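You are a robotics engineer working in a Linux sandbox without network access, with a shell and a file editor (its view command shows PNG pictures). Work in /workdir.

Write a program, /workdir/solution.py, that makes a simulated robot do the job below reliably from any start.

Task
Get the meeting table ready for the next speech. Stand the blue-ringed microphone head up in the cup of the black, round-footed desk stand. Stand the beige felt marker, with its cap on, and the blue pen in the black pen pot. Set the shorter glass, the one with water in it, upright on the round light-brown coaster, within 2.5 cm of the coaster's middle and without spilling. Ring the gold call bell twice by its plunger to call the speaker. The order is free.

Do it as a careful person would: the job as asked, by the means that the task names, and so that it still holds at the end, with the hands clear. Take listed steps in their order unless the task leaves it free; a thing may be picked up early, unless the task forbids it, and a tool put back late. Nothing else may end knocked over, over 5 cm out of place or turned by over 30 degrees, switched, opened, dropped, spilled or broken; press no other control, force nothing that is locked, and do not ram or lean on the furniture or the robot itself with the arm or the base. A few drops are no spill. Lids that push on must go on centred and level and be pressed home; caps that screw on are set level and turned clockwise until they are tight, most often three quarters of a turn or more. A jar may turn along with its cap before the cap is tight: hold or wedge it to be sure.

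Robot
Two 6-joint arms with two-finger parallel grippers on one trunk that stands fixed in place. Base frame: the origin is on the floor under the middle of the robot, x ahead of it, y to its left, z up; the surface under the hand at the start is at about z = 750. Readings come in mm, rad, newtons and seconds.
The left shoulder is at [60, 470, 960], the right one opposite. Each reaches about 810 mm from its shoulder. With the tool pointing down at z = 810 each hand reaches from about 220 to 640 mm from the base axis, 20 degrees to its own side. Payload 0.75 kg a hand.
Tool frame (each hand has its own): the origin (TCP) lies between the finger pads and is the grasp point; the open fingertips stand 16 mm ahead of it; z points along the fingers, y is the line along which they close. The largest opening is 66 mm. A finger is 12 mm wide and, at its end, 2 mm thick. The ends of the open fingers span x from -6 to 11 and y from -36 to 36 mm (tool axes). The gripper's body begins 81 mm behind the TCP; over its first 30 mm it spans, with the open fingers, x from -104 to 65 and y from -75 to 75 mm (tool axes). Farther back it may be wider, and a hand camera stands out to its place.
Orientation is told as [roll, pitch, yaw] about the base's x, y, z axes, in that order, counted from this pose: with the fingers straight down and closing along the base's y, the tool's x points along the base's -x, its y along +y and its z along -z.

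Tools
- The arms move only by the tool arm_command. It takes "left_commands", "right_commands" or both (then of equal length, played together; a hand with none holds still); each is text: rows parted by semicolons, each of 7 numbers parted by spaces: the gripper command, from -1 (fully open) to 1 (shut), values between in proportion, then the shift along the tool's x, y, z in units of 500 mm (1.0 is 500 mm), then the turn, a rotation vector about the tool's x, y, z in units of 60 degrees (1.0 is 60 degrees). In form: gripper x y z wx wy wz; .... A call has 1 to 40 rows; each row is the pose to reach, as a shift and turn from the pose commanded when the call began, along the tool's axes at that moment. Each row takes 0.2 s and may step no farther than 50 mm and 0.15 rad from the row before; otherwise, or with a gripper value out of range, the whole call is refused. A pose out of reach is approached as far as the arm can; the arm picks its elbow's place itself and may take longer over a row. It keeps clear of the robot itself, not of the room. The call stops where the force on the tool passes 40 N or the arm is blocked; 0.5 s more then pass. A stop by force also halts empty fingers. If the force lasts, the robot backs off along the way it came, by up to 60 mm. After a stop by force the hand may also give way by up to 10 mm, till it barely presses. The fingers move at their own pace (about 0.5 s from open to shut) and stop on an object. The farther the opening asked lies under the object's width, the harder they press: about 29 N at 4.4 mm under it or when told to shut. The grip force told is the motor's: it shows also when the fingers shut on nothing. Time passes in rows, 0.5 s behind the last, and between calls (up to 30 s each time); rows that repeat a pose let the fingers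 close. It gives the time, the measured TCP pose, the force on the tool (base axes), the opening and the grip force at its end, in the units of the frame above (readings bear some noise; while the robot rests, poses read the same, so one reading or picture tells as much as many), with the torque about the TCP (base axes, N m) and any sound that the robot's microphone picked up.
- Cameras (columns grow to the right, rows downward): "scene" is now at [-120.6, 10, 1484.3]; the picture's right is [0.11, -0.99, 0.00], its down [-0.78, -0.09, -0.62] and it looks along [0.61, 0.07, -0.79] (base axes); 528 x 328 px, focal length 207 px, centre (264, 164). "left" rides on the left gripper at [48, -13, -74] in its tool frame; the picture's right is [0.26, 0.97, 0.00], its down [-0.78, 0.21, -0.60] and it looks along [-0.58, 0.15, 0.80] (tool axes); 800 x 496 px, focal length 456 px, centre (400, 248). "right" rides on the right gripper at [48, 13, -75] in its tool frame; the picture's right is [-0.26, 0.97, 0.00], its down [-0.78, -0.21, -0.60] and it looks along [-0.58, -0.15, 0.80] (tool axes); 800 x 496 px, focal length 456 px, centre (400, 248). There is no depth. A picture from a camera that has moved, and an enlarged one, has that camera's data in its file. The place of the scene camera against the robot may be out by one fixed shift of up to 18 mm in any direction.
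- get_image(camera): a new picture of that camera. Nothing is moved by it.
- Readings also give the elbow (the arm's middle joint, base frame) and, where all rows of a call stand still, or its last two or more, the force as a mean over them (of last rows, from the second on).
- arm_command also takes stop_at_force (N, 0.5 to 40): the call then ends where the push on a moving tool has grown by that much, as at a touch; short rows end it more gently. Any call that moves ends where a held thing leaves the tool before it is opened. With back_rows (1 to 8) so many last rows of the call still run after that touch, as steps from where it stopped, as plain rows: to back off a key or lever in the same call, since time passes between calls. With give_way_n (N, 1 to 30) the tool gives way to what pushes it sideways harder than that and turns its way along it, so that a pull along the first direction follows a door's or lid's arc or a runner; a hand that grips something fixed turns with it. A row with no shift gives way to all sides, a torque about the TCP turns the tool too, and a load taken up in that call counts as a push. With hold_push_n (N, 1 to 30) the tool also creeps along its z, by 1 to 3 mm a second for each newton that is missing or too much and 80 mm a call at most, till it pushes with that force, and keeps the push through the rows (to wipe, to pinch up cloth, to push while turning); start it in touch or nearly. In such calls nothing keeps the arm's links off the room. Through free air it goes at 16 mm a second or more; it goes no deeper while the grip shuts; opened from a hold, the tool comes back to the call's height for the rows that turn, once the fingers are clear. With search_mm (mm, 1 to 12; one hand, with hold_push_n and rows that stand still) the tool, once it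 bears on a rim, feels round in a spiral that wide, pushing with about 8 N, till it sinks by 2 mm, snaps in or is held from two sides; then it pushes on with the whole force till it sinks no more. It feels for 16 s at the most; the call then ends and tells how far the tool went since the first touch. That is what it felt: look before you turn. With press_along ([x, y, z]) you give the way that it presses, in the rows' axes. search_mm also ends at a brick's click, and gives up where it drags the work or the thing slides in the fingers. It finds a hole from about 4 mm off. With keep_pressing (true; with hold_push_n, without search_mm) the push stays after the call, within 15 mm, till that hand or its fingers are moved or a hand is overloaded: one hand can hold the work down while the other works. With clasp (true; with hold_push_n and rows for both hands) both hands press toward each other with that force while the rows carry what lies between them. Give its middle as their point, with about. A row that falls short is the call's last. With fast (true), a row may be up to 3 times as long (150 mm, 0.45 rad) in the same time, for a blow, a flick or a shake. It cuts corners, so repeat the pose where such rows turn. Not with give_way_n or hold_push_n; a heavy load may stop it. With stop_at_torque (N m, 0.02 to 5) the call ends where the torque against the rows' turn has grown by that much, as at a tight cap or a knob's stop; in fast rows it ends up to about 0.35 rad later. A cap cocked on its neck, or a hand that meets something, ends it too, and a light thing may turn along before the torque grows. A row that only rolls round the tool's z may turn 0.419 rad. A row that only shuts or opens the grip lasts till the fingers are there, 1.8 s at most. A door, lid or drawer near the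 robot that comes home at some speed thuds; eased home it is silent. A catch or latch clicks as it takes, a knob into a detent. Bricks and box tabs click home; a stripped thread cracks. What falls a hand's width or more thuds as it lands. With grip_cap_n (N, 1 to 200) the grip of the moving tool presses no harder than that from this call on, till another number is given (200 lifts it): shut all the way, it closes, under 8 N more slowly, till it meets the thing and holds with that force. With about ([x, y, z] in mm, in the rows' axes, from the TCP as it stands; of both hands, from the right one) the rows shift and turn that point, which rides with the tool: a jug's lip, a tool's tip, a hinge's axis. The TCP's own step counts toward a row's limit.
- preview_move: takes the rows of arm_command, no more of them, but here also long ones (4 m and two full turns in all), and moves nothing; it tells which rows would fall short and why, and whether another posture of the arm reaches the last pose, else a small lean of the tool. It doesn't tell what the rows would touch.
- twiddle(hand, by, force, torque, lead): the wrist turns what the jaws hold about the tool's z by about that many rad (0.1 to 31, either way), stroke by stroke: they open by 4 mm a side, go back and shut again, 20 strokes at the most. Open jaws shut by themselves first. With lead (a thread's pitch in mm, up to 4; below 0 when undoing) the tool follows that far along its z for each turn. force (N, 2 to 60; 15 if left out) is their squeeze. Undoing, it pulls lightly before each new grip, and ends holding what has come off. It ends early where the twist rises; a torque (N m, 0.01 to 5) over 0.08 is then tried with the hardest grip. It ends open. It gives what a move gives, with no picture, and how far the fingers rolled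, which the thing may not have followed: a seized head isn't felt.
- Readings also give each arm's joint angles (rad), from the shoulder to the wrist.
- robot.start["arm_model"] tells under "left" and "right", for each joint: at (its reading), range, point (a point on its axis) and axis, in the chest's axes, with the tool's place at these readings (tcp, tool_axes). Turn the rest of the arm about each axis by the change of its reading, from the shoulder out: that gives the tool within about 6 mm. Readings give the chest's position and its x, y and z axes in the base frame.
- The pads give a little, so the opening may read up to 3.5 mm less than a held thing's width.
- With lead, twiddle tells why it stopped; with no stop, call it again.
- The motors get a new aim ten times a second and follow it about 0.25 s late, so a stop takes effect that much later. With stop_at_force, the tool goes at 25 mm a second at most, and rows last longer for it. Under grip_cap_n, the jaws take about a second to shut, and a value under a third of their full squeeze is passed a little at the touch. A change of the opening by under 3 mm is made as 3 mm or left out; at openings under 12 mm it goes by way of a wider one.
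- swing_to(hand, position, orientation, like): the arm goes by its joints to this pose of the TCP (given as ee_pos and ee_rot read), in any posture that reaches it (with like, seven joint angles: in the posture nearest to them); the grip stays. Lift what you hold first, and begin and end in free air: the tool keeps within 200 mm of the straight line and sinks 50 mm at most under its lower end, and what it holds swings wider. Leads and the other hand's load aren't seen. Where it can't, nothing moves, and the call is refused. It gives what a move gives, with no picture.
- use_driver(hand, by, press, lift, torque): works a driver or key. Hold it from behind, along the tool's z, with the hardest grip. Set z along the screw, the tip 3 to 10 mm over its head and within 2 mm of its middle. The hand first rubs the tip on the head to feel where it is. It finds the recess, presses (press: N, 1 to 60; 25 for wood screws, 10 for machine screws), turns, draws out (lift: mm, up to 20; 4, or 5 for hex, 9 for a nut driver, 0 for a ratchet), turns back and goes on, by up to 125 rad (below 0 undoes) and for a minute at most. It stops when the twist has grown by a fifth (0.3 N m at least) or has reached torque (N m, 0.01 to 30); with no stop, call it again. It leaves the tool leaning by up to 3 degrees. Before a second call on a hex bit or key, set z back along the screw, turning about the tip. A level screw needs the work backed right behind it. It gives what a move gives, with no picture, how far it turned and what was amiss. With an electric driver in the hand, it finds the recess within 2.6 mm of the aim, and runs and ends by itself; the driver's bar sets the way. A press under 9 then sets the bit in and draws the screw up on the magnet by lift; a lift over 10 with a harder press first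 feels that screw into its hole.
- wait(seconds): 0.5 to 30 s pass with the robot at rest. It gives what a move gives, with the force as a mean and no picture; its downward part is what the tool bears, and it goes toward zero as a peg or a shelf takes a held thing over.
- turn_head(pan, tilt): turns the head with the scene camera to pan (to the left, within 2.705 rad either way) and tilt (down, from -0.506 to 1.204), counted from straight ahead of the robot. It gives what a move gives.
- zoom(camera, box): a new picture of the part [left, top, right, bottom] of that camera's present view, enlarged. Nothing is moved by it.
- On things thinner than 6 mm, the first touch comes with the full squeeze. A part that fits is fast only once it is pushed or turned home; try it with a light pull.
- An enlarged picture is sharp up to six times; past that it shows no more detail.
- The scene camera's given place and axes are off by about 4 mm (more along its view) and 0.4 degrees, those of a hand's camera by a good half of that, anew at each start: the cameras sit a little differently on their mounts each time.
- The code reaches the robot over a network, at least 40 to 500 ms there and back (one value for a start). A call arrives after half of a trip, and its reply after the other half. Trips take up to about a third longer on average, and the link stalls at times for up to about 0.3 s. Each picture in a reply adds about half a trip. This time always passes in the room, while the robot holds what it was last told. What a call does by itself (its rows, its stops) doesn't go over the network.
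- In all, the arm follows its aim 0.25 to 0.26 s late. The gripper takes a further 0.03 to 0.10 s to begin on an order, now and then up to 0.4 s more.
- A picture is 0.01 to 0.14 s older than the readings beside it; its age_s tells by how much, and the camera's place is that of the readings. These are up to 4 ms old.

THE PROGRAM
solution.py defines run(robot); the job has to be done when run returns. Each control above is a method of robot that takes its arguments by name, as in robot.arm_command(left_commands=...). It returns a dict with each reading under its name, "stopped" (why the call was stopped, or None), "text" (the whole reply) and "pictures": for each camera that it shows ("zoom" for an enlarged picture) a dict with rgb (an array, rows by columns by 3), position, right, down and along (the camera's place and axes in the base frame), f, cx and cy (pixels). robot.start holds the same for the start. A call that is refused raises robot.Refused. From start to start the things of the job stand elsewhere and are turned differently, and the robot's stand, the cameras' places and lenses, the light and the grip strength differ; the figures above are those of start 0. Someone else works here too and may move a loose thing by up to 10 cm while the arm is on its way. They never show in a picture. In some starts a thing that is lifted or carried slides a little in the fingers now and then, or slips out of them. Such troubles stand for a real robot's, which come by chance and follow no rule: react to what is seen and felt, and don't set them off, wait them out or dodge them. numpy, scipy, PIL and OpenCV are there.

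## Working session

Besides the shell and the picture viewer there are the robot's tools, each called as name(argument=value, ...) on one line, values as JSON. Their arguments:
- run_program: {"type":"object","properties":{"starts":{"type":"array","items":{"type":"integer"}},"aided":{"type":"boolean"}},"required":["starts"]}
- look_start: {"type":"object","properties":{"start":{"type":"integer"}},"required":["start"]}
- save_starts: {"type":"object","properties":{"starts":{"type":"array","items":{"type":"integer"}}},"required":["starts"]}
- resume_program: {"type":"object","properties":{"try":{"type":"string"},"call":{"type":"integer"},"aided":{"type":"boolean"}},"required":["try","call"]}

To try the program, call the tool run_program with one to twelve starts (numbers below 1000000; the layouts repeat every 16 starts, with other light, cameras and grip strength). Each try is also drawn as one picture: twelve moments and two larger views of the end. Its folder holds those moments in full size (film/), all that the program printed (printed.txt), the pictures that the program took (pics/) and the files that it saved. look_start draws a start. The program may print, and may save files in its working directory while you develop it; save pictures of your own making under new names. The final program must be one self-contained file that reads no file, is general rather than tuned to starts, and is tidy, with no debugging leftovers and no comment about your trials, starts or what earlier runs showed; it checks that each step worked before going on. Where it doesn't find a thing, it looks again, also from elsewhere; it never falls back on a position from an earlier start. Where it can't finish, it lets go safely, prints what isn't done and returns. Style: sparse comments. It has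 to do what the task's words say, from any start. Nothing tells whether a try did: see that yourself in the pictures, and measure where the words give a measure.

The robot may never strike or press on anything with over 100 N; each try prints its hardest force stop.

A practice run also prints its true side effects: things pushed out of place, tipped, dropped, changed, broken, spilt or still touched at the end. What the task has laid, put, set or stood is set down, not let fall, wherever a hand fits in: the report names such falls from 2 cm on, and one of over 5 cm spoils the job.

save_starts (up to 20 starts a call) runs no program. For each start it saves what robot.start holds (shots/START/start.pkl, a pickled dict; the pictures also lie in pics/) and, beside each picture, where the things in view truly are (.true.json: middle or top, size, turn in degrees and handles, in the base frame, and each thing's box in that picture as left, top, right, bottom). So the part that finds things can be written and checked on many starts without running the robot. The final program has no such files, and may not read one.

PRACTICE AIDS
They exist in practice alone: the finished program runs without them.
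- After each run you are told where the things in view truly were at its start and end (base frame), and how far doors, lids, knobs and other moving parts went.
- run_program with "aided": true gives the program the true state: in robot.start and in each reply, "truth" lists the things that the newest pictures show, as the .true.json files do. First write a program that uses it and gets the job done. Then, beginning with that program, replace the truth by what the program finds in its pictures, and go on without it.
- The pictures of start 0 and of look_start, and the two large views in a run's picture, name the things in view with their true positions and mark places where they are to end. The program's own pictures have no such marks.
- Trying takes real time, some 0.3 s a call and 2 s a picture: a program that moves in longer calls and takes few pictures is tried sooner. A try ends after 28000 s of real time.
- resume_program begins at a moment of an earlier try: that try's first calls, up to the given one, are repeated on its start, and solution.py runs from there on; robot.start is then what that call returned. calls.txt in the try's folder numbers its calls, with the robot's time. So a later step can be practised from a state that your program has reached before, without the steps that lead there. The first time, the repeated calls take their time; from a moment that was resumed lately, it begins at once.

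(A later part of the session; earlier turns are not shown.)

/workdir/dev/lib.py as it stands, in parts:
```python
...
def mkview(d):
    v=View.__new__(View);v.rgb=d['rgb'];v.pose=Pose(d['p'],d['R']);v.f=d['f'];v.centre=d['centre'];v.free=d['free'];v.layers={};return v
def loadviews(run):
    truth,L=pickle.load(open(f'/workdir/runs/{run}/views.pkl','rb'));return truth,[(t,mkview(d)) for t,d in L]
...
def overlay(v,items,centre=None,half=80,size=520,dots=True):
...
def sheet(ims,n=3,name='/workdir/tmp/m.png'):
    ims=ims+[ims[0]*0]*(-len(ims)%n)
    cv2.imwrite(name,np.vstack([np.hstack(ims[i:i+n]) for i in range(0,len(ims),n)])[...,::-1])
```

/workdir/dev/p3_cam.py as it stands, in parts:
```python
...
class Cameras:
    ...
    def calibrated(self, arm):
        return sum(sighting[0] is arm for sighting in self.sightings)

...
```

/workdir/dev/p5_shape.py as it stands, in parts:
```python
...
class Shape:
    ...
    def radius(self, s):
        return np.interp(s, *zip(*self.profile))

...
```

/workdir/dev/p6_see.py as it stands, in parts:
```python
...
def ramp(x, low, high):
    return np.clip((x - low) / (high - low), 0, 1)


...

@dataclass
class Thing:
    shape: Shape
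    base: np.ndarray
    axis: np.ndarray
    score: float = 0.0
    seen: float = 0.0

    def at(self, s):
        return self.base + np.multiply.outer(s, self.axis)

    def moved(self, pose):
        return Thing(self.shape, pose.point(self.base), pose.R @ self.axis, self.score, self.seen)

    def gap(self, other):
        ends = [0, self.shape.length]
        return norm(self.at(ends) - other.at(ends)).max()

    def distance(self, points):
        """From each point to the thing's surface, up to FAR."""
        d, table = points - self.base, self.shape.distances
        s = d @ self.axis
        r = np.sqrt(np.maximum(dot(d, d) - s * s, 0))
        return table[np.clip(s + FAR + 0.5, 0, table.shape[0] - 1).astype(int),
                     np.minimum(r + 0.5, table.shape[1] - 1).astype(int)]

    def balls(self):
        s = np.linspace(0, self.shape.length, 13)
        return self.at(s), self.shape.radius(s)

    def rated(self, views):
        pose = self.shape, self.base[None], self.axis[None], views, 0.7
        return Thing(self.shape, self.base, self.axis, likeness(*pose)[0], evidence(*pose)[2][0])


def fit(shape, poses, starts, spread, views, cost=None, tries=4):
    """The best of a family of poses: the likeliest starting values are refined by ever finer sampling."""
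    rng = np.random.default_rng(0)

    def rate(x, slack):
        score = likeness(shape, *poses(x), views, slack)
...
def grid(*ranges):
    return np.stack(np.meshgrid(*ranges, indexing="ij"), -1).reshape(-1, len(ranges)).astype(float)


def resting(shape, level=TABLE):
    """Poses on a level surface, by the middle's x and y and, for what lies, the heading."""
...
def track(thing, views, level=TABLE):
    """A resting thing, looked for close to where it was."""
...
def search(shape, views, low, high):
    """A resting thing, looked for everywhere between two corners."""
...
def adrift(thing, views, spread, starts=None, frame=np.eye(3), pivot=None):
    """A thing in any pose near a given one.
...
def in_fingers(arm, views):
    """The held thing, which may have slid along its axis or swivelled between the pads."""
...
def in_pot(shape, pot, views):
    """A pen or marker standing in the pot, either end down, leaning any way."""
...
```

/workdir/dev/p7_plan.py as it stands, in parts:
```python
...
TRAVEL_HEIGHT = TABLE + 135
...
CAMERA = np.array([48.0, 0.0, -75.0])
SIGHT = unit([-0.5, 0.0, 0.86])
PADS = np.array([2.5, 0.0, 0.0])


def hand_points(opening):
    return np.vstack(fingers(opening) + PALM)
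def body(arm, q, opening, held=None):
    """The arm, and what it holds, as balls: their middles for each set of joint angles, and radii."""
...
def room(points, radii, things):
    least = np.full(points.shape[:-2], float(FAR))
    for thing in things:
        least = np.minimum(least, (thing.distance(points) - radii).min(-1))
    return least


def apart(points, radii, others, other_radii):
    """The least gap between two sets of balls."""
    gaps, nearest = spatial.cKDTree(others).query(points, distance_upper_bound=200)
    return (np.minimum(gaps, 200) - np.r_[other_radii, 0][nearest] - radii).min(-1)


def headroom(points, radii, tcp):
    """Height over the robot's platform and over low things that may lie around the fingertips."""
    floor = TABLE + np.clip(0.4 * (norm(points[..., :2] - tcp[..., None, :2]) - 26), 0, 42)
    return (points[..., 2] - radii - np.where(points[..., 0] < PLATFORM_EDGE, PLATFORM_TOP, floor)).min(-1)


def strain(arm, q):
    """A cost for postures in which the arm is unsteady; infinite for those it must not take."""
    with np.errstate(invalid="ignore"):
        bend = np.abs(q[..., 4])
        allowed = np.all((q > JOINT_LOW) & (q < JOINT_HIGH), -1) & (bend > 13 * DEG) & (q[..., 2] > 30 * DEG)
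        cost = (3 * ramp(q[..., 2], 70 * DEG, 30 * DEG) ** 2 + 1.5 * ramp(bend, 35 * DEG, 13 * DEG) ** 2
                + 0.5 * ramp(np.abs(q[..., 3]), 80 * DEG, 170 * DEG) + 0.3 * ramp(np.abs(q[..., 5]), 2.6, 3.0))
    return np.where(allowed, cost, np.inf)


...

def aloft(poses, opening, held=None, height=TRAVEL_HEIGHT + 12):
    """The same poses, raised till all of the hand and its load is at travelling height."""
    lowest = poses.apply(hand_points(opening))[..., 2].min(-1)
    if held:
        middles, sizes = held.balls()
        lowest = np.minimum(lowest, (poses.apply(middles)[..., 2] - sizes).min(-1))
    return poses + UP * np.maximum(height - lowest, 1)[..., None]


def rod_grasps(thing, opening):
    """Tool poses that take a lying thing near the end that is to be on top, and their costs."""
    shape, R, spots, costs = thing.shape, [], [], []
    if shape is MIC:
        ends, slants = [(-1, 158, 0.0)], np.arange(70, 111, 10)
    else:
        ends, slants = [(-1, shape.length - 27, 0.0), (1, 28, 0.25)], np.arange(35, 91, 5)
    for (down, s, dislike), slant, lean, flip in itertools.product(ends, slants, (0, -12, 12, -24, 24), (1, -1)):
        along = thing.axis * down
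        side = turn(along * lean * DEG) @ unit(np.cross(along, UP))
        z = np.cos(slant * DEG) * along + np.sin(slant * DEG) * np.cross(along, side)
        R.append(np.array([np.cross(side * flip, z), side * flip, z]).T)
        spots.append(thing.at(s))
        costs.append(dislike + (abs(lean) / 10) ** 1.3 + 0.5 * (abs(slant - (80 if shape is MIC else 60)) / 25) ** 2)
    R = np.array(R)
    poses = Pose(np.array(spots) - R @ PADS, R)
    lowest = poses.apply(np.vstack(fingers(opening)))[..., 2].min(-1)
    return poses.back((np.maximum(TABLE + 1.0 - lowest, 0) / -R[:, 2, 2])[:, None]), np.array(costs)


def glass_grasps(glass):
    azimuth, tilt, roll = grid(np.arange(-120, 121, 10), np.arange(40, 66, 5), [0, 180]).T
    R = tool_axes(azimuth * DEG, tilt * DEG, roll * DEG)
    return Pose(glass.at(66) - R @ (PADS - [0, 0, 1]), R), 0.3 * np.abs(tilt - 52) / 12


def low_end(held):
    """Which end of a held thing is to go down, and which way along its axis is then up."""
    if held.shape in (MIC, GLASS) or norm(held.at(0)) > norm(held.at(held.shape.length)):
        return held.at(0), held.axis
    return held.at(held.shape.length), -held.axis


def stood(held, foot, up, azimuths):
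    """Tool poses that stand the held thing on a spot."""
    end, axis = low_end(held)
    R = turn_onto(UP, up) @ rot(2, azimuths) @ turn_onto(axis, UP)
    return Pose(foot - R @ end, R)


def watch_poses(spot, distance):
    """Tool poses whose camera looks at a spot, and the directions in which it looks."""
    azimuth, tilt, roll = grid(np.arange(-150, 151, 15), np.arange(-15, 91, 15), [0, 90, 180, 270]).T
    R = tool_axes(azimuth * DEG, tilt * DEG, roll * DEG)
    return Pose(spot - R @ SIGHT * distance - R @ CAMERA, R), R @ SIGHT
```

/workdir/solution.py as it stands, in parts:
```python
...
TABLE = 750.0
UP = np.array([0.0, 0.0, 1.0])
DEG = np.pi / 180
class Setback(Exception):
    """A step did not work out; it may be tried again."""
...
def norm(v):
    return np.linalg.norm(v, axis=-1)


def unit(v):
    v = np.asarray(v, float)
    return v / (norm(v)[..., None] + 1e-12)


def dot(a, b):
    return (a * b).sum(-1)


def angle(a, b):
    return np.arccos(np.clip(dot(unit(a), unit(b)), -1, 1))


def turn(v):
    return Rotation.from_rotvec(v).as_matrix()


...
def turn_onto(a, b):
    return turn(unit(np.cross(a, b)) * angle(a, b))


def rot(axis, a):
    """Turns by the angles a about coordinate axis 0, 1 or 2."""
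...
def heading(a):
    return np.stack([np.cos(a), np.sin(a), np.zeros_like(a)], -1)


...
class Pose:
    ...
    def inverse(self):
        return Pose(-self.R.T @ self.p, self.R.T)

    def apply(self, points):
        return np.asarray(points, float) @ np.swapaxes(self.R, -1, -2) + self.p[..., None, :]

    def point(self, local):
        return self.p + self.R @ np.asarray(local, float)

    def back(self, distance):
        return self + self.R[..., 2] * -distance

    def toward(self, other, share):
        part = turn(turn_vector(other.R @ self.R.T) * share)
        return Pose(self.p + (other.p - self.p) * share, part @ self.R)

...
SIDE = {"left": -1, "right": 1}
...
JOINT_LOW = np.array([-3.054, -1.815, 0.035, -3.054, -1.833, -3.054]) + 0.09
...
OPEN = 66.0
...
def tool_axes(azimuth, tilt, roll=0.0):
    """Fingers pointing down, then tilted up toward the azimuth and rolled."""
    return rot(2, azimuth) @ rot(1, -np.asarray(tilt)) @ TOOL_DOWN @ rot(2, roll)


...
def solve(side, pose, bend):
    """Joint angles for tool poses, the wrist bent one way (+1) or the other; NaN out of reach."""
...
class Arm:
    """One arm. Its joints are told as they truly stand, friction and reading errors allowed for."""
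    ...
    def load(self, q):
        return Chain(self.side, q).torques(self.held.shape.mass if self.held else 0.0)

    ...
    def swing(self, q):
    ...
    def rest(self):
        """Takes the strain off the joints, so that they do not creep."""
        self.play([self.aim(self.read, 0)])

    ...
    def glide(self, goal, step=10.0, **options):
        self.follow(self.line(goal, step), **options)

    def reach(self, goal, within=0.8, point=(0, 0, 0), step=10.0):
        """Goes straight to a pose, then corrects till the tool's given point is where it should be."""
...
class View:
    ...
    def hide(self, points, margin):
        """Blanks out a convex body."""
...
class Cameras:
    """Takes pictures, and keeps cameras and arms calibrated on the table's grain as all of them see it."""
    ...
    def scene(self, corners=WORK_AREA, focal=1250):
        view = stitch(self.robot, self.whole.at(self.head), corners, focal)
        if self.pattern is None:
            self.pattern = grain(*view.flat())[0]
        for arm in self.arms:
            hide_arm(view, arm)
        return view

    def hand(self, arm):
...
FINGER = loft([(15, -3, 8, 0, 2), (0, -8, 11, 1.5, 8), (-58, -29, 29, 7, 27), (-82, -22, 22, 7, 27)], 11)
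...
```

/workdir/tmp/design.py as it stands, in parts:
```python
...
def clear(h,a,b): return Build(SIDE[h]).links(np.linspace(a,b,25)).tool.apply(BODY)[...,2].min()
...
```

```bash
cd /workdir; python -c "
exec(open('dev/lib.py').read())
T,L=loadviews('005_start0')
v=L[-1][1];print(v.rgb.shape,v.f)
cv2.imwrite('tmp/m.png',v.rgb[...,::-1])
print([t for t,_ in L])
"; cat runs/005_start0/out.txt | head -60; cat runs/005_start0/calls.txt | head -30
```

```text
(652, 1144, 3) 1243.8000000000002
[('left', 'felt marker'), ('left', 'pen pot'), ('left', 'coaster'), ('right', 'blue-ringed microphone'), ('right', 'water glass'), ('right', 'pen'), ('right', 'pen pot'), ('right', 'call bell'), ('right', 'microphone desk stand'), ('scene', '')]
18 scene
25 left True 75
31 left True 97
40 left True 76
47 left True 74
56 left True 97
65 right True 77
73 right True 94
79 right True 75
87 right True 85
94 right True 84
97 [ 0.09  0.62  0.36  0.03  0.74 -1.19  0.19  0.08  0.09 -0.37  0.29 -0.32  0.   -0.04 -0.24  0.17  0.08 -0.1  -1.2   0.09 -0.57 -0.01  0.03  0.13 -0.07 -0.32  0.77  0.19 -0.17 -0.32 -0.    0.14 -1.36
  0.04 -0.04  2.6  -0.01  0.04 -1.07 -0.88 -0.41 -0.06]
103 left felt marker 25 False swing miss [-0.43  0.83 -0.49] cal change [0. 0. 0.]
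116    settle [1.56 0.18 0.47] [-0.36 -0.03 -0.48] [ 0.76 -0.03  1.4 ] [ 0.3  0.8 -1.2] [ 0.11 -0.55 -0.19]
147    moves [ 0.48 -0.23  0.14] [ 0.19  0.18 -0.56] [ 0.78  0.49 -0.  ] [-0.72  1.39 -0.93] [-0.97  1.6  -2.5 ] [-0.78 -0.35  0.38] [1.35 0.74 0.96] [-0.3   0.14  0.2 ]
152 left pen pot 25 True swing miss [0.24 0.18 1.98] cal change [ 0.14 -0.39  0.24]
165    settle [-1.48  1.51 -1.65] [ 0.37 -0.38  0.86] [-0.29  0.24  0.74] [ 1.1  -1.17  0.86] [0.25 0.36 0.11]
194    moves [ 0.14 -0.35  1.26] [-0.25  1.72 -2.93] [-0.26  0.24 -0.65] [-0.22  0.63 -2.66] [0.58 0.44 1.43] [0.22 0.45 0.02] [ 0.41 -0.09  0.25] [ 1.15 -0.77  2.59]
198 left coaster 25 True swing miss [ 0.55 -0.09  0.72] cal change [-0.17  0.01 -0.6 ]
210    settle [-0.32 -0.11  0.34] [ 0.24 -0.4   0.43] [-0.23  0.09  0.01] [ 0.29 -0.03 -0.1 ] [-0.03 -0.25 -0.42]
233    moves [ 0.33  1.25 -0.77] [-1.47  0.54 -0.8 ] [ 0.36  0.87 -0.88] [0.06 1.3  0.  ] [-0.4   0.11  0.06] [-0.01 -0.12  0.5 ] [ 0.03  0.79 -1.64] [-0.21  0.43 -1.26]
241 right blue-ringed microphone 25 True swing miss [-1.48 -1.1   1.5 ] cal change [-0.03 -0.1   0.11]
253    settle [0.29 1.18 0.08] [-0.12 -1.22 -1.35] [ 0.01 -0.13 -0.67] [0.62 0.25 1.07] [ 0.7  -0.54  0.25]
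279    moves [0.38 0.48 0.11] [ 0.24 -0.62 -1.25] [-0.48  0.41  0.02] [-0.17 -1.02 -0.38] [-0.93 -1.01 -0.96] [ 0.5  -0.27  0.38] [-0.57  0.39 -0.46] [-0.7   0.39  0.29]
285 right water glass 25 True swing miss [-0.43  0.92 -0.58] cal change [0.1  0.21 0.24]
297    settle [ 0.43 -0.1  -0.8 ] [-0.46  0.15  0.48] [ 0.55  0.08 -0.11] [-0.22  0.83 -0.13] [ 0.34  0.34 -0.15]
327    moves [ 0.88 -0.13  0.27] [-0.6  -0.51 -0.28] [ 0.09 -1.44  0.  ] [-0.99 -0.74 -2.94] [-0.04 -0.37 -0.43] [-0.79  0.59  1.3 ] [-0.26  0.34  0.59] [-0.51 -0.5  -0.46]
332 right pen 25 True swing miss [-0.27 -1.57 -2.02] cal change [ 0.29 -0.5  -0.14]
346    settle [2.29 1.78 2.39] [1.4  1.45 0.12] [0.53 0.68 0.23] [ 0.71 -0.29  0.07] [ 1.13 -0.92 -0.29]
376    moves [-0.59  0.99  2.01] [-0.62 -1.13 -1.88] [-0.87  0.34 -0.74] [ 0.2  -0.58 -0.86] [-0.77  0.35  0.07] [-0.88 -0.13 -1.67] [0.45 0.6  1.67] [ 0.15 -0.21  0.29]
382 right pen pot 35 True swing miss [-1.03  1.67  0.21] cal change [0.09 0.49 0.48]
396    settle [-0.59 -0.83 -1.29] [-0.24  1.06  1.02] [-0.88 -0.13 -1.02] [ 0.21 -0.23 -0.94] [-0.18  1.81 -0.34]
427    moves [-0.33 -0.4  -1.47] [-0.86 -1.86 -2.76] [-1.42 -0.43 -1.24] [-0.6  -1.32 -1.59] [-1.05 -1.09 -2.54] [-0.06  1.39  1.45] [-1.33 -1.56 -1.68] [ 0.28 -0.29 -1.64]
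432 right call bell 25 True swing miss [ 1.41 -0.93 -1.82] cal change [ 0.01 -0.13 -0.17]
443    settle [-1.03  0.37  1.08] [-0.7   0.45  1.48] [-2.5  -0.99 -5.36] [-0.5  -0.38  0.39] [ 0.56  1.03 -0.22]
473    moves [ 0.5   0.64 -0.76] [-1.    0.3  -0.96] [-1.88 -0.38  1.11] [1.6  1.17 2.14] [ 0.15 -0.16  3.05] [-0.11 -0.61  4.03] [0.77 0.77 3.25] [-0.22 -0.53 -1.31]
481 right microphone desk stand 25 True swing miss [-1.39 -0.28  0.35] cal change [ 0.14  0.   -0.11]
496    settle [-0.14  0.29 -0.17] [-0.22  0.02  0.07] [1.63 1.51 0.41] [-0.8  -1.19 -0.46] [0.58 0.62 0.02]
527    moves [1.47 0.35 1.72] [ 0.21 -0.57 -1.96] [-1.41 -0.22 -1.  ] [0.04 0.98 0.43] [ 0.15  0.19 -0.06] [ 0.08  0.29 -0.63] [0.81 1.13 1.52] [1.37 0.56 1.48]
531 [ 0.26  0.53  0.17 -0.14  0.64 -0.96  0.18  0.37 -0.36 -0.37  0.27 -0.29 -0.   -0.52  1.39 -0.08 -0.3  -0.58 -1.33  0.14 -0.27 -0.01 -0.05  0.2  -0.1  -0.23  0.63  0.17 -0.18 -0.73  0.   -0.   -0.87
 -0.09 -0.08  4.1  -0.2   0.02 -0.87 -1.03 -0.42  2.58] [[ 0.01 -0.03  0.09 -0.09 -0.07 -0.18]
 [-0.    0.17 -0.07  0.05 -0.15 -0.16]] [[ 0.    0.05 -0.12 -0.16 -0.1  -0.01]
 [-0.   -0.03  0.34 -0.01  0.06 -0.24]]
1 1.6 s swing_to
2 3.3 s swing_to
3 4.6 s turn_head
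4 5.7 s wait
5 5.9 s get_image
6 6.1 s zoom
7 6.5 s zoom
8 6.8 s zoom
9 7.1 s zoom
10 7.4 s zoom
11 7.7 s zoom
12 8.0 s zoom
13 8.3 s zoom
14 8.7 s zoom
15 11.1 s swing_to
16 11.9 s arm_command
17 12.1 s get_image
18 14.3 s swing_to
19 15.2 s arm_command
20 15.3 s get_image
21 18.6 s swing_to
22 19.5 s arm_command
23 19.6 s get_image
24 22.9 s swing_to
25 23.7 s arm_command
26 23.9 s get_image
27 27.7 s swing_to
28 28.6 s arm_command
29 28.7 s get_image
30 31.3 s swing_to
```

View /workdir/tmp/m.png

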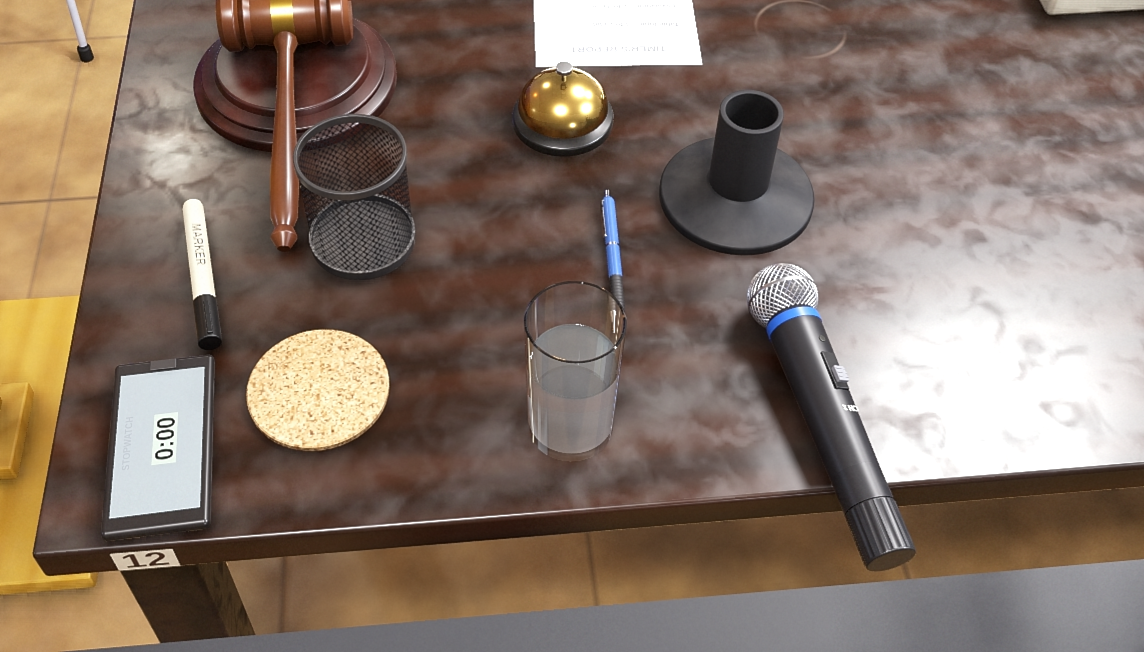

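```bash
cd /workdir; python - <<'EOF'
import re
s=open('dev/p7_plan.py').read()
old=s[s.index('@dataclass\nclass Route:'):s.index('def aloft(')]
new='''@dataclass
class Route:
    """Tool poses joined by straight moves, the joint angles along them, and the cost of it all."""

    arm: Arm
    index: int
    poses: list
    q: np.ndarray
    cost: float


def routes(arm, stages, opening, things, costs=0.0, held=None, target=None, bends=(1, -1), keep=1):
    """The cheapest of many candidate routes. Each stage holds one pose for each candidate.

    A target may be touched by the fingers; a held thing is let go before the last move.
    """
    poses = [stages[0]]
    for a, b in zip(stages, stages[1:]):
        carrying = len(poses)
        poses += [a.toward(b, s) for s in np.linspace(0, 1, int(norm(b.p - a.p).max() / 28) + 2)[1:]]
    poses = Pose(np.stack([pose.p for pose in poses], 1), np.stack([pose.R for pose in poses], 1))
    found = []
    for bend in bends:
        q = arm.true.solve(poses, bend)
        cost = costs + strain(arm, q).max(1)
        gap = np.full(len(q), float(FAR))
        if held:
            middles, sizes = held.balls()
            others = [t for t in things if t.shape is not HOME[held.shape]]
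            gap = room(poses[:, :carrying].apply(middles), sizes, others).min(1) + 3
        smooth = np.all(np.abs(np.nan_to_num(np.diff(q, axis=1))) < 0.6, axis=(1, 2))
        usable = np.flatnonzero(np.isfinite(cost) & smooth & (gap > 5))
        usable = usable[np.argsort((cost + crowding(gap))[usable])[:150]]
        if not len(usable):
            continue
        points, radii = body(arm, q[usable], opening)
        gap = np.minimum(gap[usable], room(points, radii, things).min(1))
        fits = (gap > 5) & (headroom(points, radii, poses.p[usable]).min(1) > 0) & (inside(points).min(1) > 0)
        if target:
            distances = target.distance(points).min(1)
            fits &= (distances.min(-1) > 0) & (distances[:, 2 * len(FINGER):].min(-1) > 8)
        found += [Route(arm, i, [s[i] for s in stages], q[i], cost[i] + crowding(g))
                  for i, g in zip(usable[fits], gap[fits])]
    return sorted(found, key=lambda route: route.cost)[:keep]


'''
s=s.replace(old,new)
s=s.replace('''def strain(arm, q):''','''def inside(points):
    """How far the points stay from the furniture beside the table."""
    return np.maximum(450 - points[..., 0], 350 - points[..., 1]).min(-1)


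def crowding(gap):
    return 3 * ramp(gap, 28, 4) ** 2


def strain(arm, q):''')
s=s.replace("ends, slants = [(-1, 158, 0.0)], np.arange(70, 111, 10)","ends, slants = [(-1, 158)], np.arange(70, 111, 10)")
s=s.replace("[(-1, shape.length - 27, 0.0), (1, 28, 0.25)]","[(-1, shape.length - 27), (1, 28)]")
s=s.replace("for (down, s, dislike), slant","for (down, s), slant")
s=s.replace("costs.append(dislike + (abs(lean) / 10) ** 1.3 + 0.5 * (abs(slant - (80 if shape is MIC else 60)) / 25) ** 2)",
"costs.append((abs(lean) / 10) ** 1.3 + 0.5 * ((slant - (80 if shape is MIC else 60)) / 25) ** 2\n                     + 3 * max(-z[0], 0))")
s+='''

def joined(batches):
    return Pose(np.concatenate([b.p for b in batches]), np.concatenate([b.R for b in batches]))


def approaches(thing):
    """Stages that lead to a grip on the thing, or to the bell's plunger, and their costs."""
    if thing.shape is BELL:
        azimuth, tilt, roll = grid(np.arange(-90, 91, 15), np.arange(0, 61, 5), [0, 180]).T
        R = tool_axes(azimuth * DEG, tilt * DEG, roll * DEG)
        tips = np.array([[-3, 0, 15], [8, 0, 15]]) @ np.swapaxes(R, 1, 2)
        last = Pose(thing.at(BELL.length + 1) - tips[np.arange(len(R)), tips[..., 2].argmin(1)], R)
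        near, costs = last + UP * 18, (tilt / 50) ** 2
    elif thing.shape is GLASS:
        last, costs = glass_grasps(thing)
        near = last.back(60)
    else:
        last, costs = rod_grasps(thing, OPENING[thing.shape])
        near = last + UP * 40
    return [aloft(near, OPENING[thing.shape]), near, last], costs


def insertions(held, home):
    """Stages that stand the held thing in the pot or cup and draw the hand back, and their costs."""
    floor, azimuths = home.at(home.shape.hollow[0]), np.arange(0, 360, 10) * DEG
    sides = [np.zeros(3)] if held.shape is MIC else heading(np.arange(0, 360, 30) * DEG)
    seated = joined([stood(held, floor + 12 * side, unit(UP + 0.08 * side), azimuths) for side in sides])
    hover = seated + UP * (home.shape.length - home.shape.hollow[0] + HOVER)
    costs = np.repeat([0.3 * (1 - side[0]) for side in sides], len(azimuths))
    return [aloft(hover, OPEN, held), hover, seated, seated.back(60)], costs


def carries(held, start, spot):
    """Stages that take the glass upright and low to a spot and draw the hand back, and their costs."""
    azimuth, height = grid(np.arange(-90, 91, 10), [32, 50, 75, 105, 135]).T
    glass = held.moved(start)
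    R = rot(2, azimuth * DEG) @ turn_onto(glass.axis, UP) @ start.R
    seated = Pose(spot - R @ held.base, R)
    lifted = Pose(start.p + np.outer(TABLE + height - glass.base[2], UP), np.tile(start.R, (len(R), 1, 1)))
    hover = seated + np.outer(TABLE + height - spot[2], UP)
    return [lifted, hover, seated, seated.back(60)], height / 40 + 0.4 * np.abs(azimuth) / 45
'''
s=s.replace("PADS = np.array([2.5, 0.0, 0.0])\n","PADS = np.array([2.5, 0.0, 0.0])\nOPENING = {BELL: 0.0, MARKER: 40.0, PEN: 34.0, MIC: 62.0, GLASS: OPEN}\nHOVER = 25.0\n")
open('dev/p7_plan.py','w').write(s)

s=open('dev/p6_see.py').read()
s+='''

def at_home(shape, home, views):
    """The thing as it would stand on its coaster, in its cup or in the pot."""
    if shape is GLASS:
        starts = home.base[:2] + grid(*[np.arange(-30, 31, 3)] * 2)
        return fit(shape, resting(shape, TABLE + COASTER.length), starts, np.full(2, 2.0), views, tries=2)
    if shape is MIC:
        leans = grid([0], [0], [0], *[np.arange(-6, 7, 2) * DEG] * 2, [0])
        seated = Thing(MIC, home.at(STAND.hollow[0]), UP)
        return adrift(seated, views, [1.5, 1.5, 3, 0.05, 0.05, 0.001], leans, pivot=seated.at(40))
    return in_pot(shape, home, views)


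def is_home(thing, home):
    foot = min(thing.at(0), thing.at(thing.shape.length), key=lambda end: end[2])
    off, height = norm((foot - home.base)[:2]), foot[2] - TABLE
    if thing.shape is GLASS:
        return off < 16
    return abs(thing.axis[2]) > 0.7 and off < home.shape.hollow[1] and height < home.shape.hollow[0] + 15
'''
open('dev/p6_see.py','w').write(s)
EOF
cat > dev/p8_job.py <<'EOF'


# ----------------------------------------------------------------- the job

# Postures as x, y, z, azimuth, tilt, roll: out of the scene camera's way, and for calibrating.
PARK = {"left": (280, 400, 1080, 0, 0, 0), "right": (330, -470, 1080, 0, 0, 0)}
TOUR = {
    "left": [(490, -110, 980, -40, 50, 120), (320, 120, 1000, -10, 60, -130), (510, 180, 1000, 5, 5, 105),
             (420, -90, 970, -70, 60, -120), (470, 190, 950, -80, 60, 135), (350, 90, 940, -35, -15, -55)],
    "right": [(370, -310, 950, 75, 40, 85), (520, 10, 950, 55, 55, 130), (610, -160, 980, 80, 55, -120),
              (320, -160, 980, 35, -15, 35), (330, -160, 980, 15, 60, -135), (360, -310, 990, 5, 55, 120)],
}
SEARCH_AREA = np.array([260.0, -420.0]), np.array([770.0, 290.0])
STEPS = [BELL, MARKER, GLASS, PEN, MIC]
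FOUND, EXPECTED = 0.28, 0.1
ATTEMPTS = 6


def posture(arm, x, y, z, *angles):
    return arm.told.solve(Pose(np.array([x, y, z], float), tool_axes(*np.array(angles) * DEG)), 1)


def box(spot, half):
    return spot + grid(*[(-h, h) for h in half])


class Job:
    def __init__(self, robot):
        self.robot = robot
        self.arms = [Arm(robot, hand) for hand in SIDE]
        self.cameras = None
        self.things = {}
        self.brought = set()
        self.rings = 0
        self.way_out = {arm: [] for arm in self.arms}
        self.origin = None

    def other(self, arm):
        return self.arms[arm is self.arms[0]]

    def around(self, but=None):
        return [thing for shape, thing in self.things.items() if shape is not but]

    def done(self, shape):
        if shape is BELL:
            return self.rings >= 2
        thing, home = self.things.get(shape), self.things.get(HOME[shape])
        return bool(thing and home and is_home(thing, home))

    # Moving about

    def passable(self, arm, stops):
        path = np.vstack([np.linspace(a, b, 20) for a, b in zip(stops, stops[1:])])
        points, radii = body(arm, path, arm.width, arm.held)
        other = self.other(arm)
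        gaps = np.array([(points[..., 2] - radii).min(-1) - TRAVEL_HEIGHT, room(points, radii, self.around()) - 15,
                         apart(points, radii, *body(other, other.q, other.width, other.held)) - 30, inside(points)])
        return np.all(gaps > np.minimum(gaps[:, [0, -1]].min(1, keepdims=True), 0) - 2) and np.all(path > JOINT_LOW - 0.1)

    def way(self, arm, q):
        """The stops of a clear swing to these joint angles, leaning the shoulder back where needed."""
        for lean in np.arange(0, 49, 8) * DEG:
            up = np.array([0, -lean, 0, 0, 0, 0])
            for stops in [[(arm.q + q) / 2 + up, q], [arm.q + up, q + up, q]] if lean else [[q]]:
                if self.passable(arm, [arm.q] + stops):
                    return stops
        return None

    def travel(self, arm, q):
        stops = self.way(arm, q)
        if not stops:
            raise Setback(f"the {arm.hand} arm has no clear way")
        for stop in stops:
            if np.abs(stop - arm.q).max() > 0.02:
                arm.swing(stop)

    def withdraw(self, arm):
        """Leaves by the way the hand came."""
        while self.way_out[arm]:
            with contextlib.suppress(Setback):
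                arm.glide(self.way_out[arm].pop(), 15)

    def park(self):
        for arm in self.arms:
            self.withdraw(arm)
        for arm in self.arms * 2:
            if not arm.held:
                with contextlib.suppress(Setback):
                    self.travel(arm, posture(arm, *PARK[arm.hand]))

    def watch(self, arm, spot, busy=(), shown=()):
        """Brings a free hand's camera to where it sees a spot from another side than the scene camera does."""
        other, choices = self.other(arm), []
        points, radii = body(other, np.array([other.q, *busy]), OPEN, other.held)
        taken = points.reshape(-1, 3), np.tile(radii, len(points))
        blocking = body(other, other.q, other.width)
        screens = [thing for thing in self.around() if thing.shape not in shown]
        for distance, bend in itertools.product((220, 280, 340, 400), (1, -1)):
            poses, sights = watch_poses(spot, distance)
            q = arm.true.solve(poses, bend)
            alike = np.abs(unit(sights[:, :2]) @ unit((spot - self.cameras.head.p)[:2]))
            cost = strain(arm, q) + distance / 100 + 3 * alike**2 + 8 * (sights[:, 2] + 0.55) ** 2 + (bend < 0)
            choices += [(cost[i], q[i], poses[i]) for i in np.flatnonzero(np.isfinite(cost) & (sights[:, 2] < -0.25))]
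        for _, q, pose in sorted(choices, key=lambda choice: choice[0])[:400]:
            points, radii = body(arm, q, arm.width)
            rays = np.vstack([np.linspace(pose.point(CAMERA), spot + UP * z, 20)[:-2] for z in (-15, 40)])
            if ((points[:, 2] - radii).min() > TRAVEL_HEIGHT and inside(points) > 0
                    and room(points, radii, self.around()) > 25 and apart(points, radii, *taken) > 40
                    and apart(rays, 0, *blocking) > 14 and room(rays, 0, screens) > 8 and self.way(arm, q)):
                self.travel(arm, q)
                arm.rest()
                return True
        return False

    # Looking

    def look(self, spot, arms, half=(90, 130, 50)):
        views = [self.cameras.hand(arm) for arm in arms]
        return views + [self.cameras.scene(box(spot, half))]

    def calibrate(self):
        for arm in self.arms:
            for stop in TOUR[arm.hand]:
                with contextlib.suppress(Setback):
                    self.travel(arm, posture(arm, *stop))
                    arm.rest()
                    self.cameras.hand(arm)
            self.park()
        note("calibrated", [self.cameras.calibrated(a) for a in self.arms], self.cameras.errors)  #D

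    def locate(self, shape, views):
        old, home = self.things.get(shape), self.things.get(HOME.get(shape))
        guesses = [(search(shape, views, *SEARCH_AREA), 0)]
        if old and not (home and is_home(old, home)):
            guesses.append((track(old, views), EXPECTED))
        if home and shape in self.brought:
            guesses.append((at_home(shape, home, views), EXPECTED))
        scores = [thing.score + bonus if thing else 0 for thing, bonus in guesses]
        note("locate", shape.name, [(t.base, round(t.score, 2)) for t, _ in guesses if t])  #D
        if max(scores) > FOUND:
            self.things[shape] = guesses[np.argmax(scores)][0]
        elif old and old.rated(views).seen > 0.5:
            del self.things[shape]

    def survey(self):
        self.park()
        views = [self.cameras.scene()]
        carried = [arm.held.shape for arm in self.arms if arm.held]
        for shape in SHAPES:
            if shape not in carried:
                self.locate(shape, views)
        keep("survey", views, self.around())  #D

    def look_around(self, shape):
        """Looks for a thing with the hands' cameras, over one part of the table after the other."""
        spots = [(420, -100), (580, -100), (420, -280), (580, -280), (420, 120), (580, 120)]
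        for (x, y), arm in itertools.product(spots, self.arms):
            spot = np.array([x, y, TABLE + 20.0])
            if not arm.held and self.watch(arm, spot, shown=SHAPES):
                self.locate(shape, [self.cameras.hand(arm)])
                self.park()
            if shape in self.things:
                return
        raise Setback(f"the {shape.name} was not found")

    def confirm(self, shape, views):
        """Makes sure that a thing, and what is in plain view beside it, is still where it was."""
        old = self.things[shape]
        middle = old.at(shape.length / 2)[:2]
        level = TABLE + COASTER.length * (shape is GLASS and old.base[2] > TABLE + 3)
        near, far = track(old, views, level), search(shape, views, middle - 120, middle + 120)
        note("confirm", shape.name, near.base - old.base, round(near.score, 2), round(near.seen, 2), far and (far.base - old.base, round(far.score, 2)))  #D
        keep("confirm " + shape.name, views, [near])  #D
        if near.seen > 0.25:
            if near.score + EXPECTED < max(FOUND - 0.03, far.score if far and far.gap(near) > 10 else 0):
                raise Setback(f"the {shape.name} is not where it was")
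            self.things[shape] = near
        for thing in self.around(but=shape):
            now = thing.rated(views[-1:])
            if now.seen > 0.85 and now.score < 0.3 * thing.score:
                raise Setback(f"the {thing.shape.name} is not where it was")

    def check_grip(self, arm):
        shape = arm.held.shape
        if not 0.45 < arm.width / (2 * shape.radius(-arm.held.base @ arm.held.axis)) < 1.35:
            arm.held = None
            raise Setback(f"the {shape.name} is not in the {arm.hand} hand")

    def sight_held(self, arm, views):
        self.check_grip(arm)
        thing, before = in_fingers(arm, views), arm.held.moved(arm.pose)
        before = before.rated(views)
        note("held", thing.shape.name, "moved", thing.base - before.base, np.degrees(angle(thing.axis, before.axis)), "scores", round(thing.score, 2), round(before.score, 2), round(thing.seen, 2))  #D
        keep("held " + thing.shape.name, views, [thing])  #D
        if thing.seen > 0.3 and thing.score > 0.15 and thing.score > before.score:
            arm.held = thing.moved(arm.pose.inverse())

    # Planning

    def onward(self, arm, held, start, bend):
        """The route by which a held thing is brought to its place."""
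        home, shape = self.things[HOME[held.shape]], held.shape
        if shape is GLASS:
            stages, costs = carries(held, start, home.at(COASTER.length))
        else:
            stages, costs = insertions(held, home)
        found = routes(arm, stages, OPENING[shape], self.around(but=shape), costs, held,
                       bends=(bend,) if shape is GLASS else (1, -1))
        return found[0] if found else None

    def plan(self, shape):
        thing, plans = self.things[shape], []
        stages, costs = approaches(thing)
        for arm in self.arms:
            for route in routes(arm, stages, OPENING[shape], self.around(but=shape), costs, target=thing, keep=8):
                if shape is not BELL:
                    grip = route.poses[-1]
                    onward = self.onward(arm, thing.moved(grip.inverse()), grip, np.sign(route.q[0, 4]))
                    route.cost += onward.cost if onward else np.inf
                plans.append(route)
        return min((route for route in plans if np.isfinite(route.cost)), key=lambda route: route.cost, default=None)

    # Handling

    def approach(self, shape, route):
        """Brings the hand close to a thing, looking on the way; gives the pose that is left to reach."""
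        arm = route.arm
        arm.grip(OPENING[shape])
        self.travel(arm, route.q[0])
        arm.rest()
        for stage in (1, 2):
            self.confirm(shape, self.look(self.things[shape].at(shape.length / 2), [arm]))
            poses = [batch[route.index] for batch in approaches(self.things[shape])[0]]
            self.way_out[arm] = poses[:stage]
            arm.reach(poses[1], within=2.5 if stage == 1 else 1.2)
        return poses[2]

    def ring(self, route):
        arm = route.arm
        touch = self.approach(BELL, route)
        while self.rings < 2:
            arm.reach(touch + UP * 8, within=1.5)
            arm.heard.clear()
            for depth in (10, 13, 16):
                arm.glide(touch + UP * -depth, 6, free=False)
                sunk = touch.p[2] - arm.pose.p[2]
                note("press", depth, arm.pose.p - touch.p, arm.heard)  #D
                if arm.heard and sunk > 5.5 or sunk > 11:
                    break
            arm.glide(touch + UP * 12)
            note("released", arm.heard)  #D
            if not any("click" in sound for sound in arm.heard):
                raise Setback("the bell did not ring")
            self.rings += 1

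    def pick(self, shape, route):
        arm = route.arm
        grip = self.approach(shape, route)
        arm.glide(grip.toward(arm.pose, 0.25), 8)
        arm.reach(grip, within=1.5, step=5)
        note("at grip", arm.pose.p - grip.p)  #D
        before = arm.pose
        arm.grip(0)
        note("gripped", arm.width, arm.pose.p - before.p)  #D
        self.origin = self.things.pop(shape), arm.pose
        held = self.origin[0].moved(arm.pose.inverse())
        axis = unit(held.axis * [1, 0, 1])
        arm.held = Thing(shape, (held.base - held.axis * dot(held.base, held.axis)) * [1, 0, 1]
                         + axis * dot(held.base, held.axis), axis)
        self.check_grip(arm)
        self.way_out[arm] = [aloft(arm.pose, OPEN)]
        arm.glide(arm.pose + UP * 32, 6)
        self.check_grip(arm)
        if shape is not GLASS:
            arm.glide(aloft(arm.pose, OPEN, arm.held), 12)
        self.way_out[arm] = []
        self.sight_held(arm, self.look(arm.held.moved(arm.pose).at(shape.length / 2), [arm]))

    def lower(self, arm, goal, heights):
        """Steps down toward a pose; gives the height over it at which the hand was held up, or None."""
        for height in heights:
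            before, target = arm.pose.p[2], goal + UP * height
            arm.glide(target, 6, free=False)
            asked, went = before - target.p[2], before - arm.pose.p[2]
            note("lower", round(height, 1), arm.pose.p - target.p, round(arm.width, 1))  #D
            if asked - went > 3.5 and went < 0.3 * asked or asked - went > 9:
                return arm.pose.p[2] - goal.p[2]
        return None

    def let_go(self, arm):
        shape, pose = arm.held.shape, arm.pose
        self.things[shape], arm.held = arm.held.moved(pose), None
        self.way_out[arm] = [aloft(pose.back(60), OPEN), pose.back(60)]
        with contextlib.suppress(Setback):
            arm.rest()
        arm.grip(OPEN if shape in (GLASS, MIC) else arm.width + 16)
        arm.glide(pose.back(20), 5)
        self.withdraw(arm)

    def route_for(self, arm):
        route = self.onward(arm, arm.held, arm.pose, np.sign(arm.q[4]))
        if not route:
            raise Setback(f"there is no way to set the {arm.held.shape.name} in its place")
        note("route", route.index, round(route.cost, 2), np.degrees(route.q[-1]).round(), route.poses[2].p, route.poses[2].R[:, 2])  #D
        return route

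    def place_glass(self, arm):
        route = self.route_for(arm)
        arm.glide(route.poses[0])
        arm.glide(route.poses[1])
        views = self.look(self.things[COASTER].at(40), [arm])
        self.sight_held(arm, views)
        self.confirm(COASTER, without(arm.held.moved(arm.pose), views))
        seated = upright(arm.held, arm.pose, self.things[COASTER].at(COASTER.length))
        arm.reach(seated + UP * 14, within=2.5, point=arm.held.base, step=6)
        self.brought.add(GLASS)
        self.lower(arm, seated, np.arange(8, -14, -3))
        self.let_go(arm)

    def place_rod(self, arm):
        shape, helper = arm.held.shape, self.other(arm)
        home = HOME[shape]
        depth = home.length - home.hollow[0]
        route = self.route_for(arm)
        self.travel(arm, route.q[0])
        self.way_out[arm] = route.poses[:1]
        arm.glide(route.poses[1])
        mouth = self.things[home].at(home.length)
        eyes = [arm] + [helper] * self.watch(helper, mouth + UP * 20, route.q, [home])
        for height in (HOVER - 10, 5) if shape is MIC else (8,):
            views = self.look(mouth + UP * 50, eyes, (60, 60, 130))
            self.sight_held(arm, views)
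            self.confirm(home, without(arm.held.moved(arm.pose), views))
            seated = seat(arm.held, arm.pose, self.things[home], route.index)
            if norm((seated.p - arm.pose.p)[:2]) > 25:
                raise Setback(f"the {shape.name} has turned in the fingers")
            arm.reach(seated + UP * (depth + height), within=1.0 if shape is MIC else 2.5, point=low_end(arm.held)[0])
        self.brought.add(shape)
        heights = np.r_[depth - np.array([3, 9, 25]), np.linspace(depth - 40, 8, 3), np.arange(4, -9, -4)]
        stall = self.lower(arm, seated, heights)
        self.check_grip(arm)
        if stall is not None and stall > 25:
            self.way_out[arm] = [aloft(arm.pose, OPEN, arm.held)]
            raise Setback(f"the {shape.name} did not go in")
        self.let_go(arm)

    def place(self, arm):
        (self.place_glass if arm.held.shape is GLASS else self.place_rod)(arm)

    def work(self):
        self.park()
        self.cameras = Cameras(self.robot, self.arms)
        self.cameras.scene()
        self.calibrate()
        tries = dict.fromkeys(STEPS, 0)
        while True:
            self.survey()
            holder = next((arm for arm in self.arms if arm.held), None)
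            steps = [shape for shape in STEPS if not self.done(shape) and tries[shape] < ATTEMPTS]
            if not steps:
                break
            shape = holder.held.shape if holder else min(steps, key=tries.get)
            tries[shape] += 1
            try:
                if holder:
                    if tries[shape] > ATTEMPTS:
                        break
                    self.place(holder)
                    continue
                for needed in (shape, HOME.get(shape, shape)):
                    if needed not in self.things:
                        self.look_around(needed)
                route = self.plan(shape)
                if not route:
                    raise Setback(f"the {shape.name} cannot be reached")
                note("plan", shape.name, route.arm.hand, round(route.cost, 2), np.degrees(route.q[-1]).round(), route.poses[-1].R[:, 2])  #D
                if shape is BELL:
                    self.ring(route)
                else:
                    self.pick(shape, route)
                    self.place(route.arm)
            except Setback as setback:
                print(f"{shape.name}: {setback}")
                note("SETBACK", setback)  #D
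                for arm in self.arms:
                    with contextlib.suppress(Setback):
                        if arm.held:
                            self.check_grip(arm)
                    if not arm.held and arm.opening == 0 and shape is not BELL:
                        arm.grip(OPENING[shape])


def run(robot):
    begin(robot)  #D
    job = Job(robot)
    job.work()
    job.park()
    left = [shape.name for shape in STEPS if not job.done(shape)]
    print("Not done: " + ", ".join(left) if left else "The table is ready.")
    end()  #D
EOF
cat >> dev/p7_plan.py <<'EOF'


def upright(held, pose, foot, up=UP):
    """The tool pose that stands the held thing on a spot with the least turn."""
    end, axis = low_end(held)
    R = turn_onto(pose.R @ axis, up) @ pose.R
    return Pose(foot - R @ end, R)


def seat(held, pose, home, index):
    side = np.zeros(3) if held.shape is MIC else heading(index // 36 * 30 * DEG)
    return upright(held, pose, home.at(home.shape.hollow[0]) + 12 * side, unit(UP + 0.08 * side))
EOF
cat >> dev/p6_see.py <<'EOF'


def without(thing, views):
    """The views with a thing blanked out."""
    blanked = [copy.copy(view) for view in views]
    middles, sizes = thing.balls()
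    for view in blanked:
        view.free, view.layers = view.free.copy(), {}
        for k in range(0, len(middles) - 1, 2):
            view.hide(middles[k:k + 3], sizes[k:k + 3].max() + 3)
    return blanked
EOF
cat > dev/z_debug.py <<'EOF'


import pickle, time
np.set_printoptions(suppress=True, precision=1, linewidth=250, legacy='1.25')
DBG = dict(n=0, t=0.0, calls=0)


def note(*a):
    print('%4d c%-3d %4.0fs' % (time.time() - DBG['t0'], DBG['calls'], DBG['t']), *a, file=DBG['out'], flush=True)


def keep(tag, views, things):
    DBG['n'] += 1
    data = [dict(rgb=cv2.imencode('.jpg', v.rgb, [cv2.IMWRITE_JPEG_QUALITY, 96])[1], p=v.pose.p, R=v.pose.R, f=v.f, centre=v.centre, free=cv2.imencode('.png', v.free)[1]) for v in views]
    pickle.dump((tag, data, [(t.shape.name, t.base, t.axis) for t in things], DBG.get('truth')), open('k%02d.pkl' % DBG['n'], 'wb'))
    note('  kept', DBG['n'], tag)


def begin(robot):
    DBG.update(t0=time.time(), out=open('out.txt', 'w'), truth={})
    for name in ('arm_command', 'swing_to', 'get_image', 'zoom', 'wait', 'turn_head'):
        def wrap(f, name=name):
            def g(**k):
                DBG['calls'] += 1
                r = f(**k)
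                DBG['t'] = r.get('time_s', DBG['t'])
                for t in r.get('truth') or []:
                    if 'centre' in t: DBG['truth'][t['name']] = t
                for line in r['text'].split('\n'):
                    if line.startswith('heard'): note('   ', line)
                if r.get('stopped'): note('    STOPPED', name, r['stopped'])
                return r
            return g
        setattr(robot, name, wrap(getattr(robot, name)))


def end():
    note('end')
EOF
cat > dev/build.py <<'EOF'
import sys,glob,re
parts=sorted(glob.glob('/workdir/dev/p[0-9]*.py'))
args=sys.argv[1:]
text=''.join(open(f).read() for f in parts)
if 'final' in args: text=''.join(l for l in text.splitlines(True) if not l.rstrip().endswith('#D'))
else: text+=open('/workdir/dev/z_debug.py').read()+''.join(open(f).read() for f in args)
open('/workdir/solution.py','w').write(text)
compile(text,'solution.py','exec')
print('built',text.count('\n'),'lines')
EOF
cat >> dev/lib.py <<'EOF'
def note(*a): pass
def keep(*a): pass
SH={s.name:s for s in SHAPES}
def loadk(run,n):
    tag,data,things,truth=pickle.load(open(f'/workdir/runs/{run}/k{n:02d}.pkl','rb'))
    views=[mkview(dict(d,rgb=cv2.imdecode(d['rgb'],1),free=cv2.imdecode(d['free'],0))) for d in data]
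    return tag,views,[Thing(SH[n],b,a) for n,b,a in things],truth
def show(run,ns,half=110,size=420,n=3,dots=True):
    ims=[]
    for k in ns:
        tag,views,things,_=loadk(run,k)
        for v in views:
            im=overlay(v,[(t.shape,t.base,t.axis) for t in things],half=half if len(things)==1 else 380,size=size,dots=dots,centre=None if len(things)==1 else np.array([500,-60,760.]))
            cv2.putText(im,f'{k} {tag}',(4,16),0,.55,(255,255,0),1,cv2.LINE_AA);ims.append(im)
    sheet(ims,n)
EOF
python dev/build.py
```

```text
built 1590 lines
```

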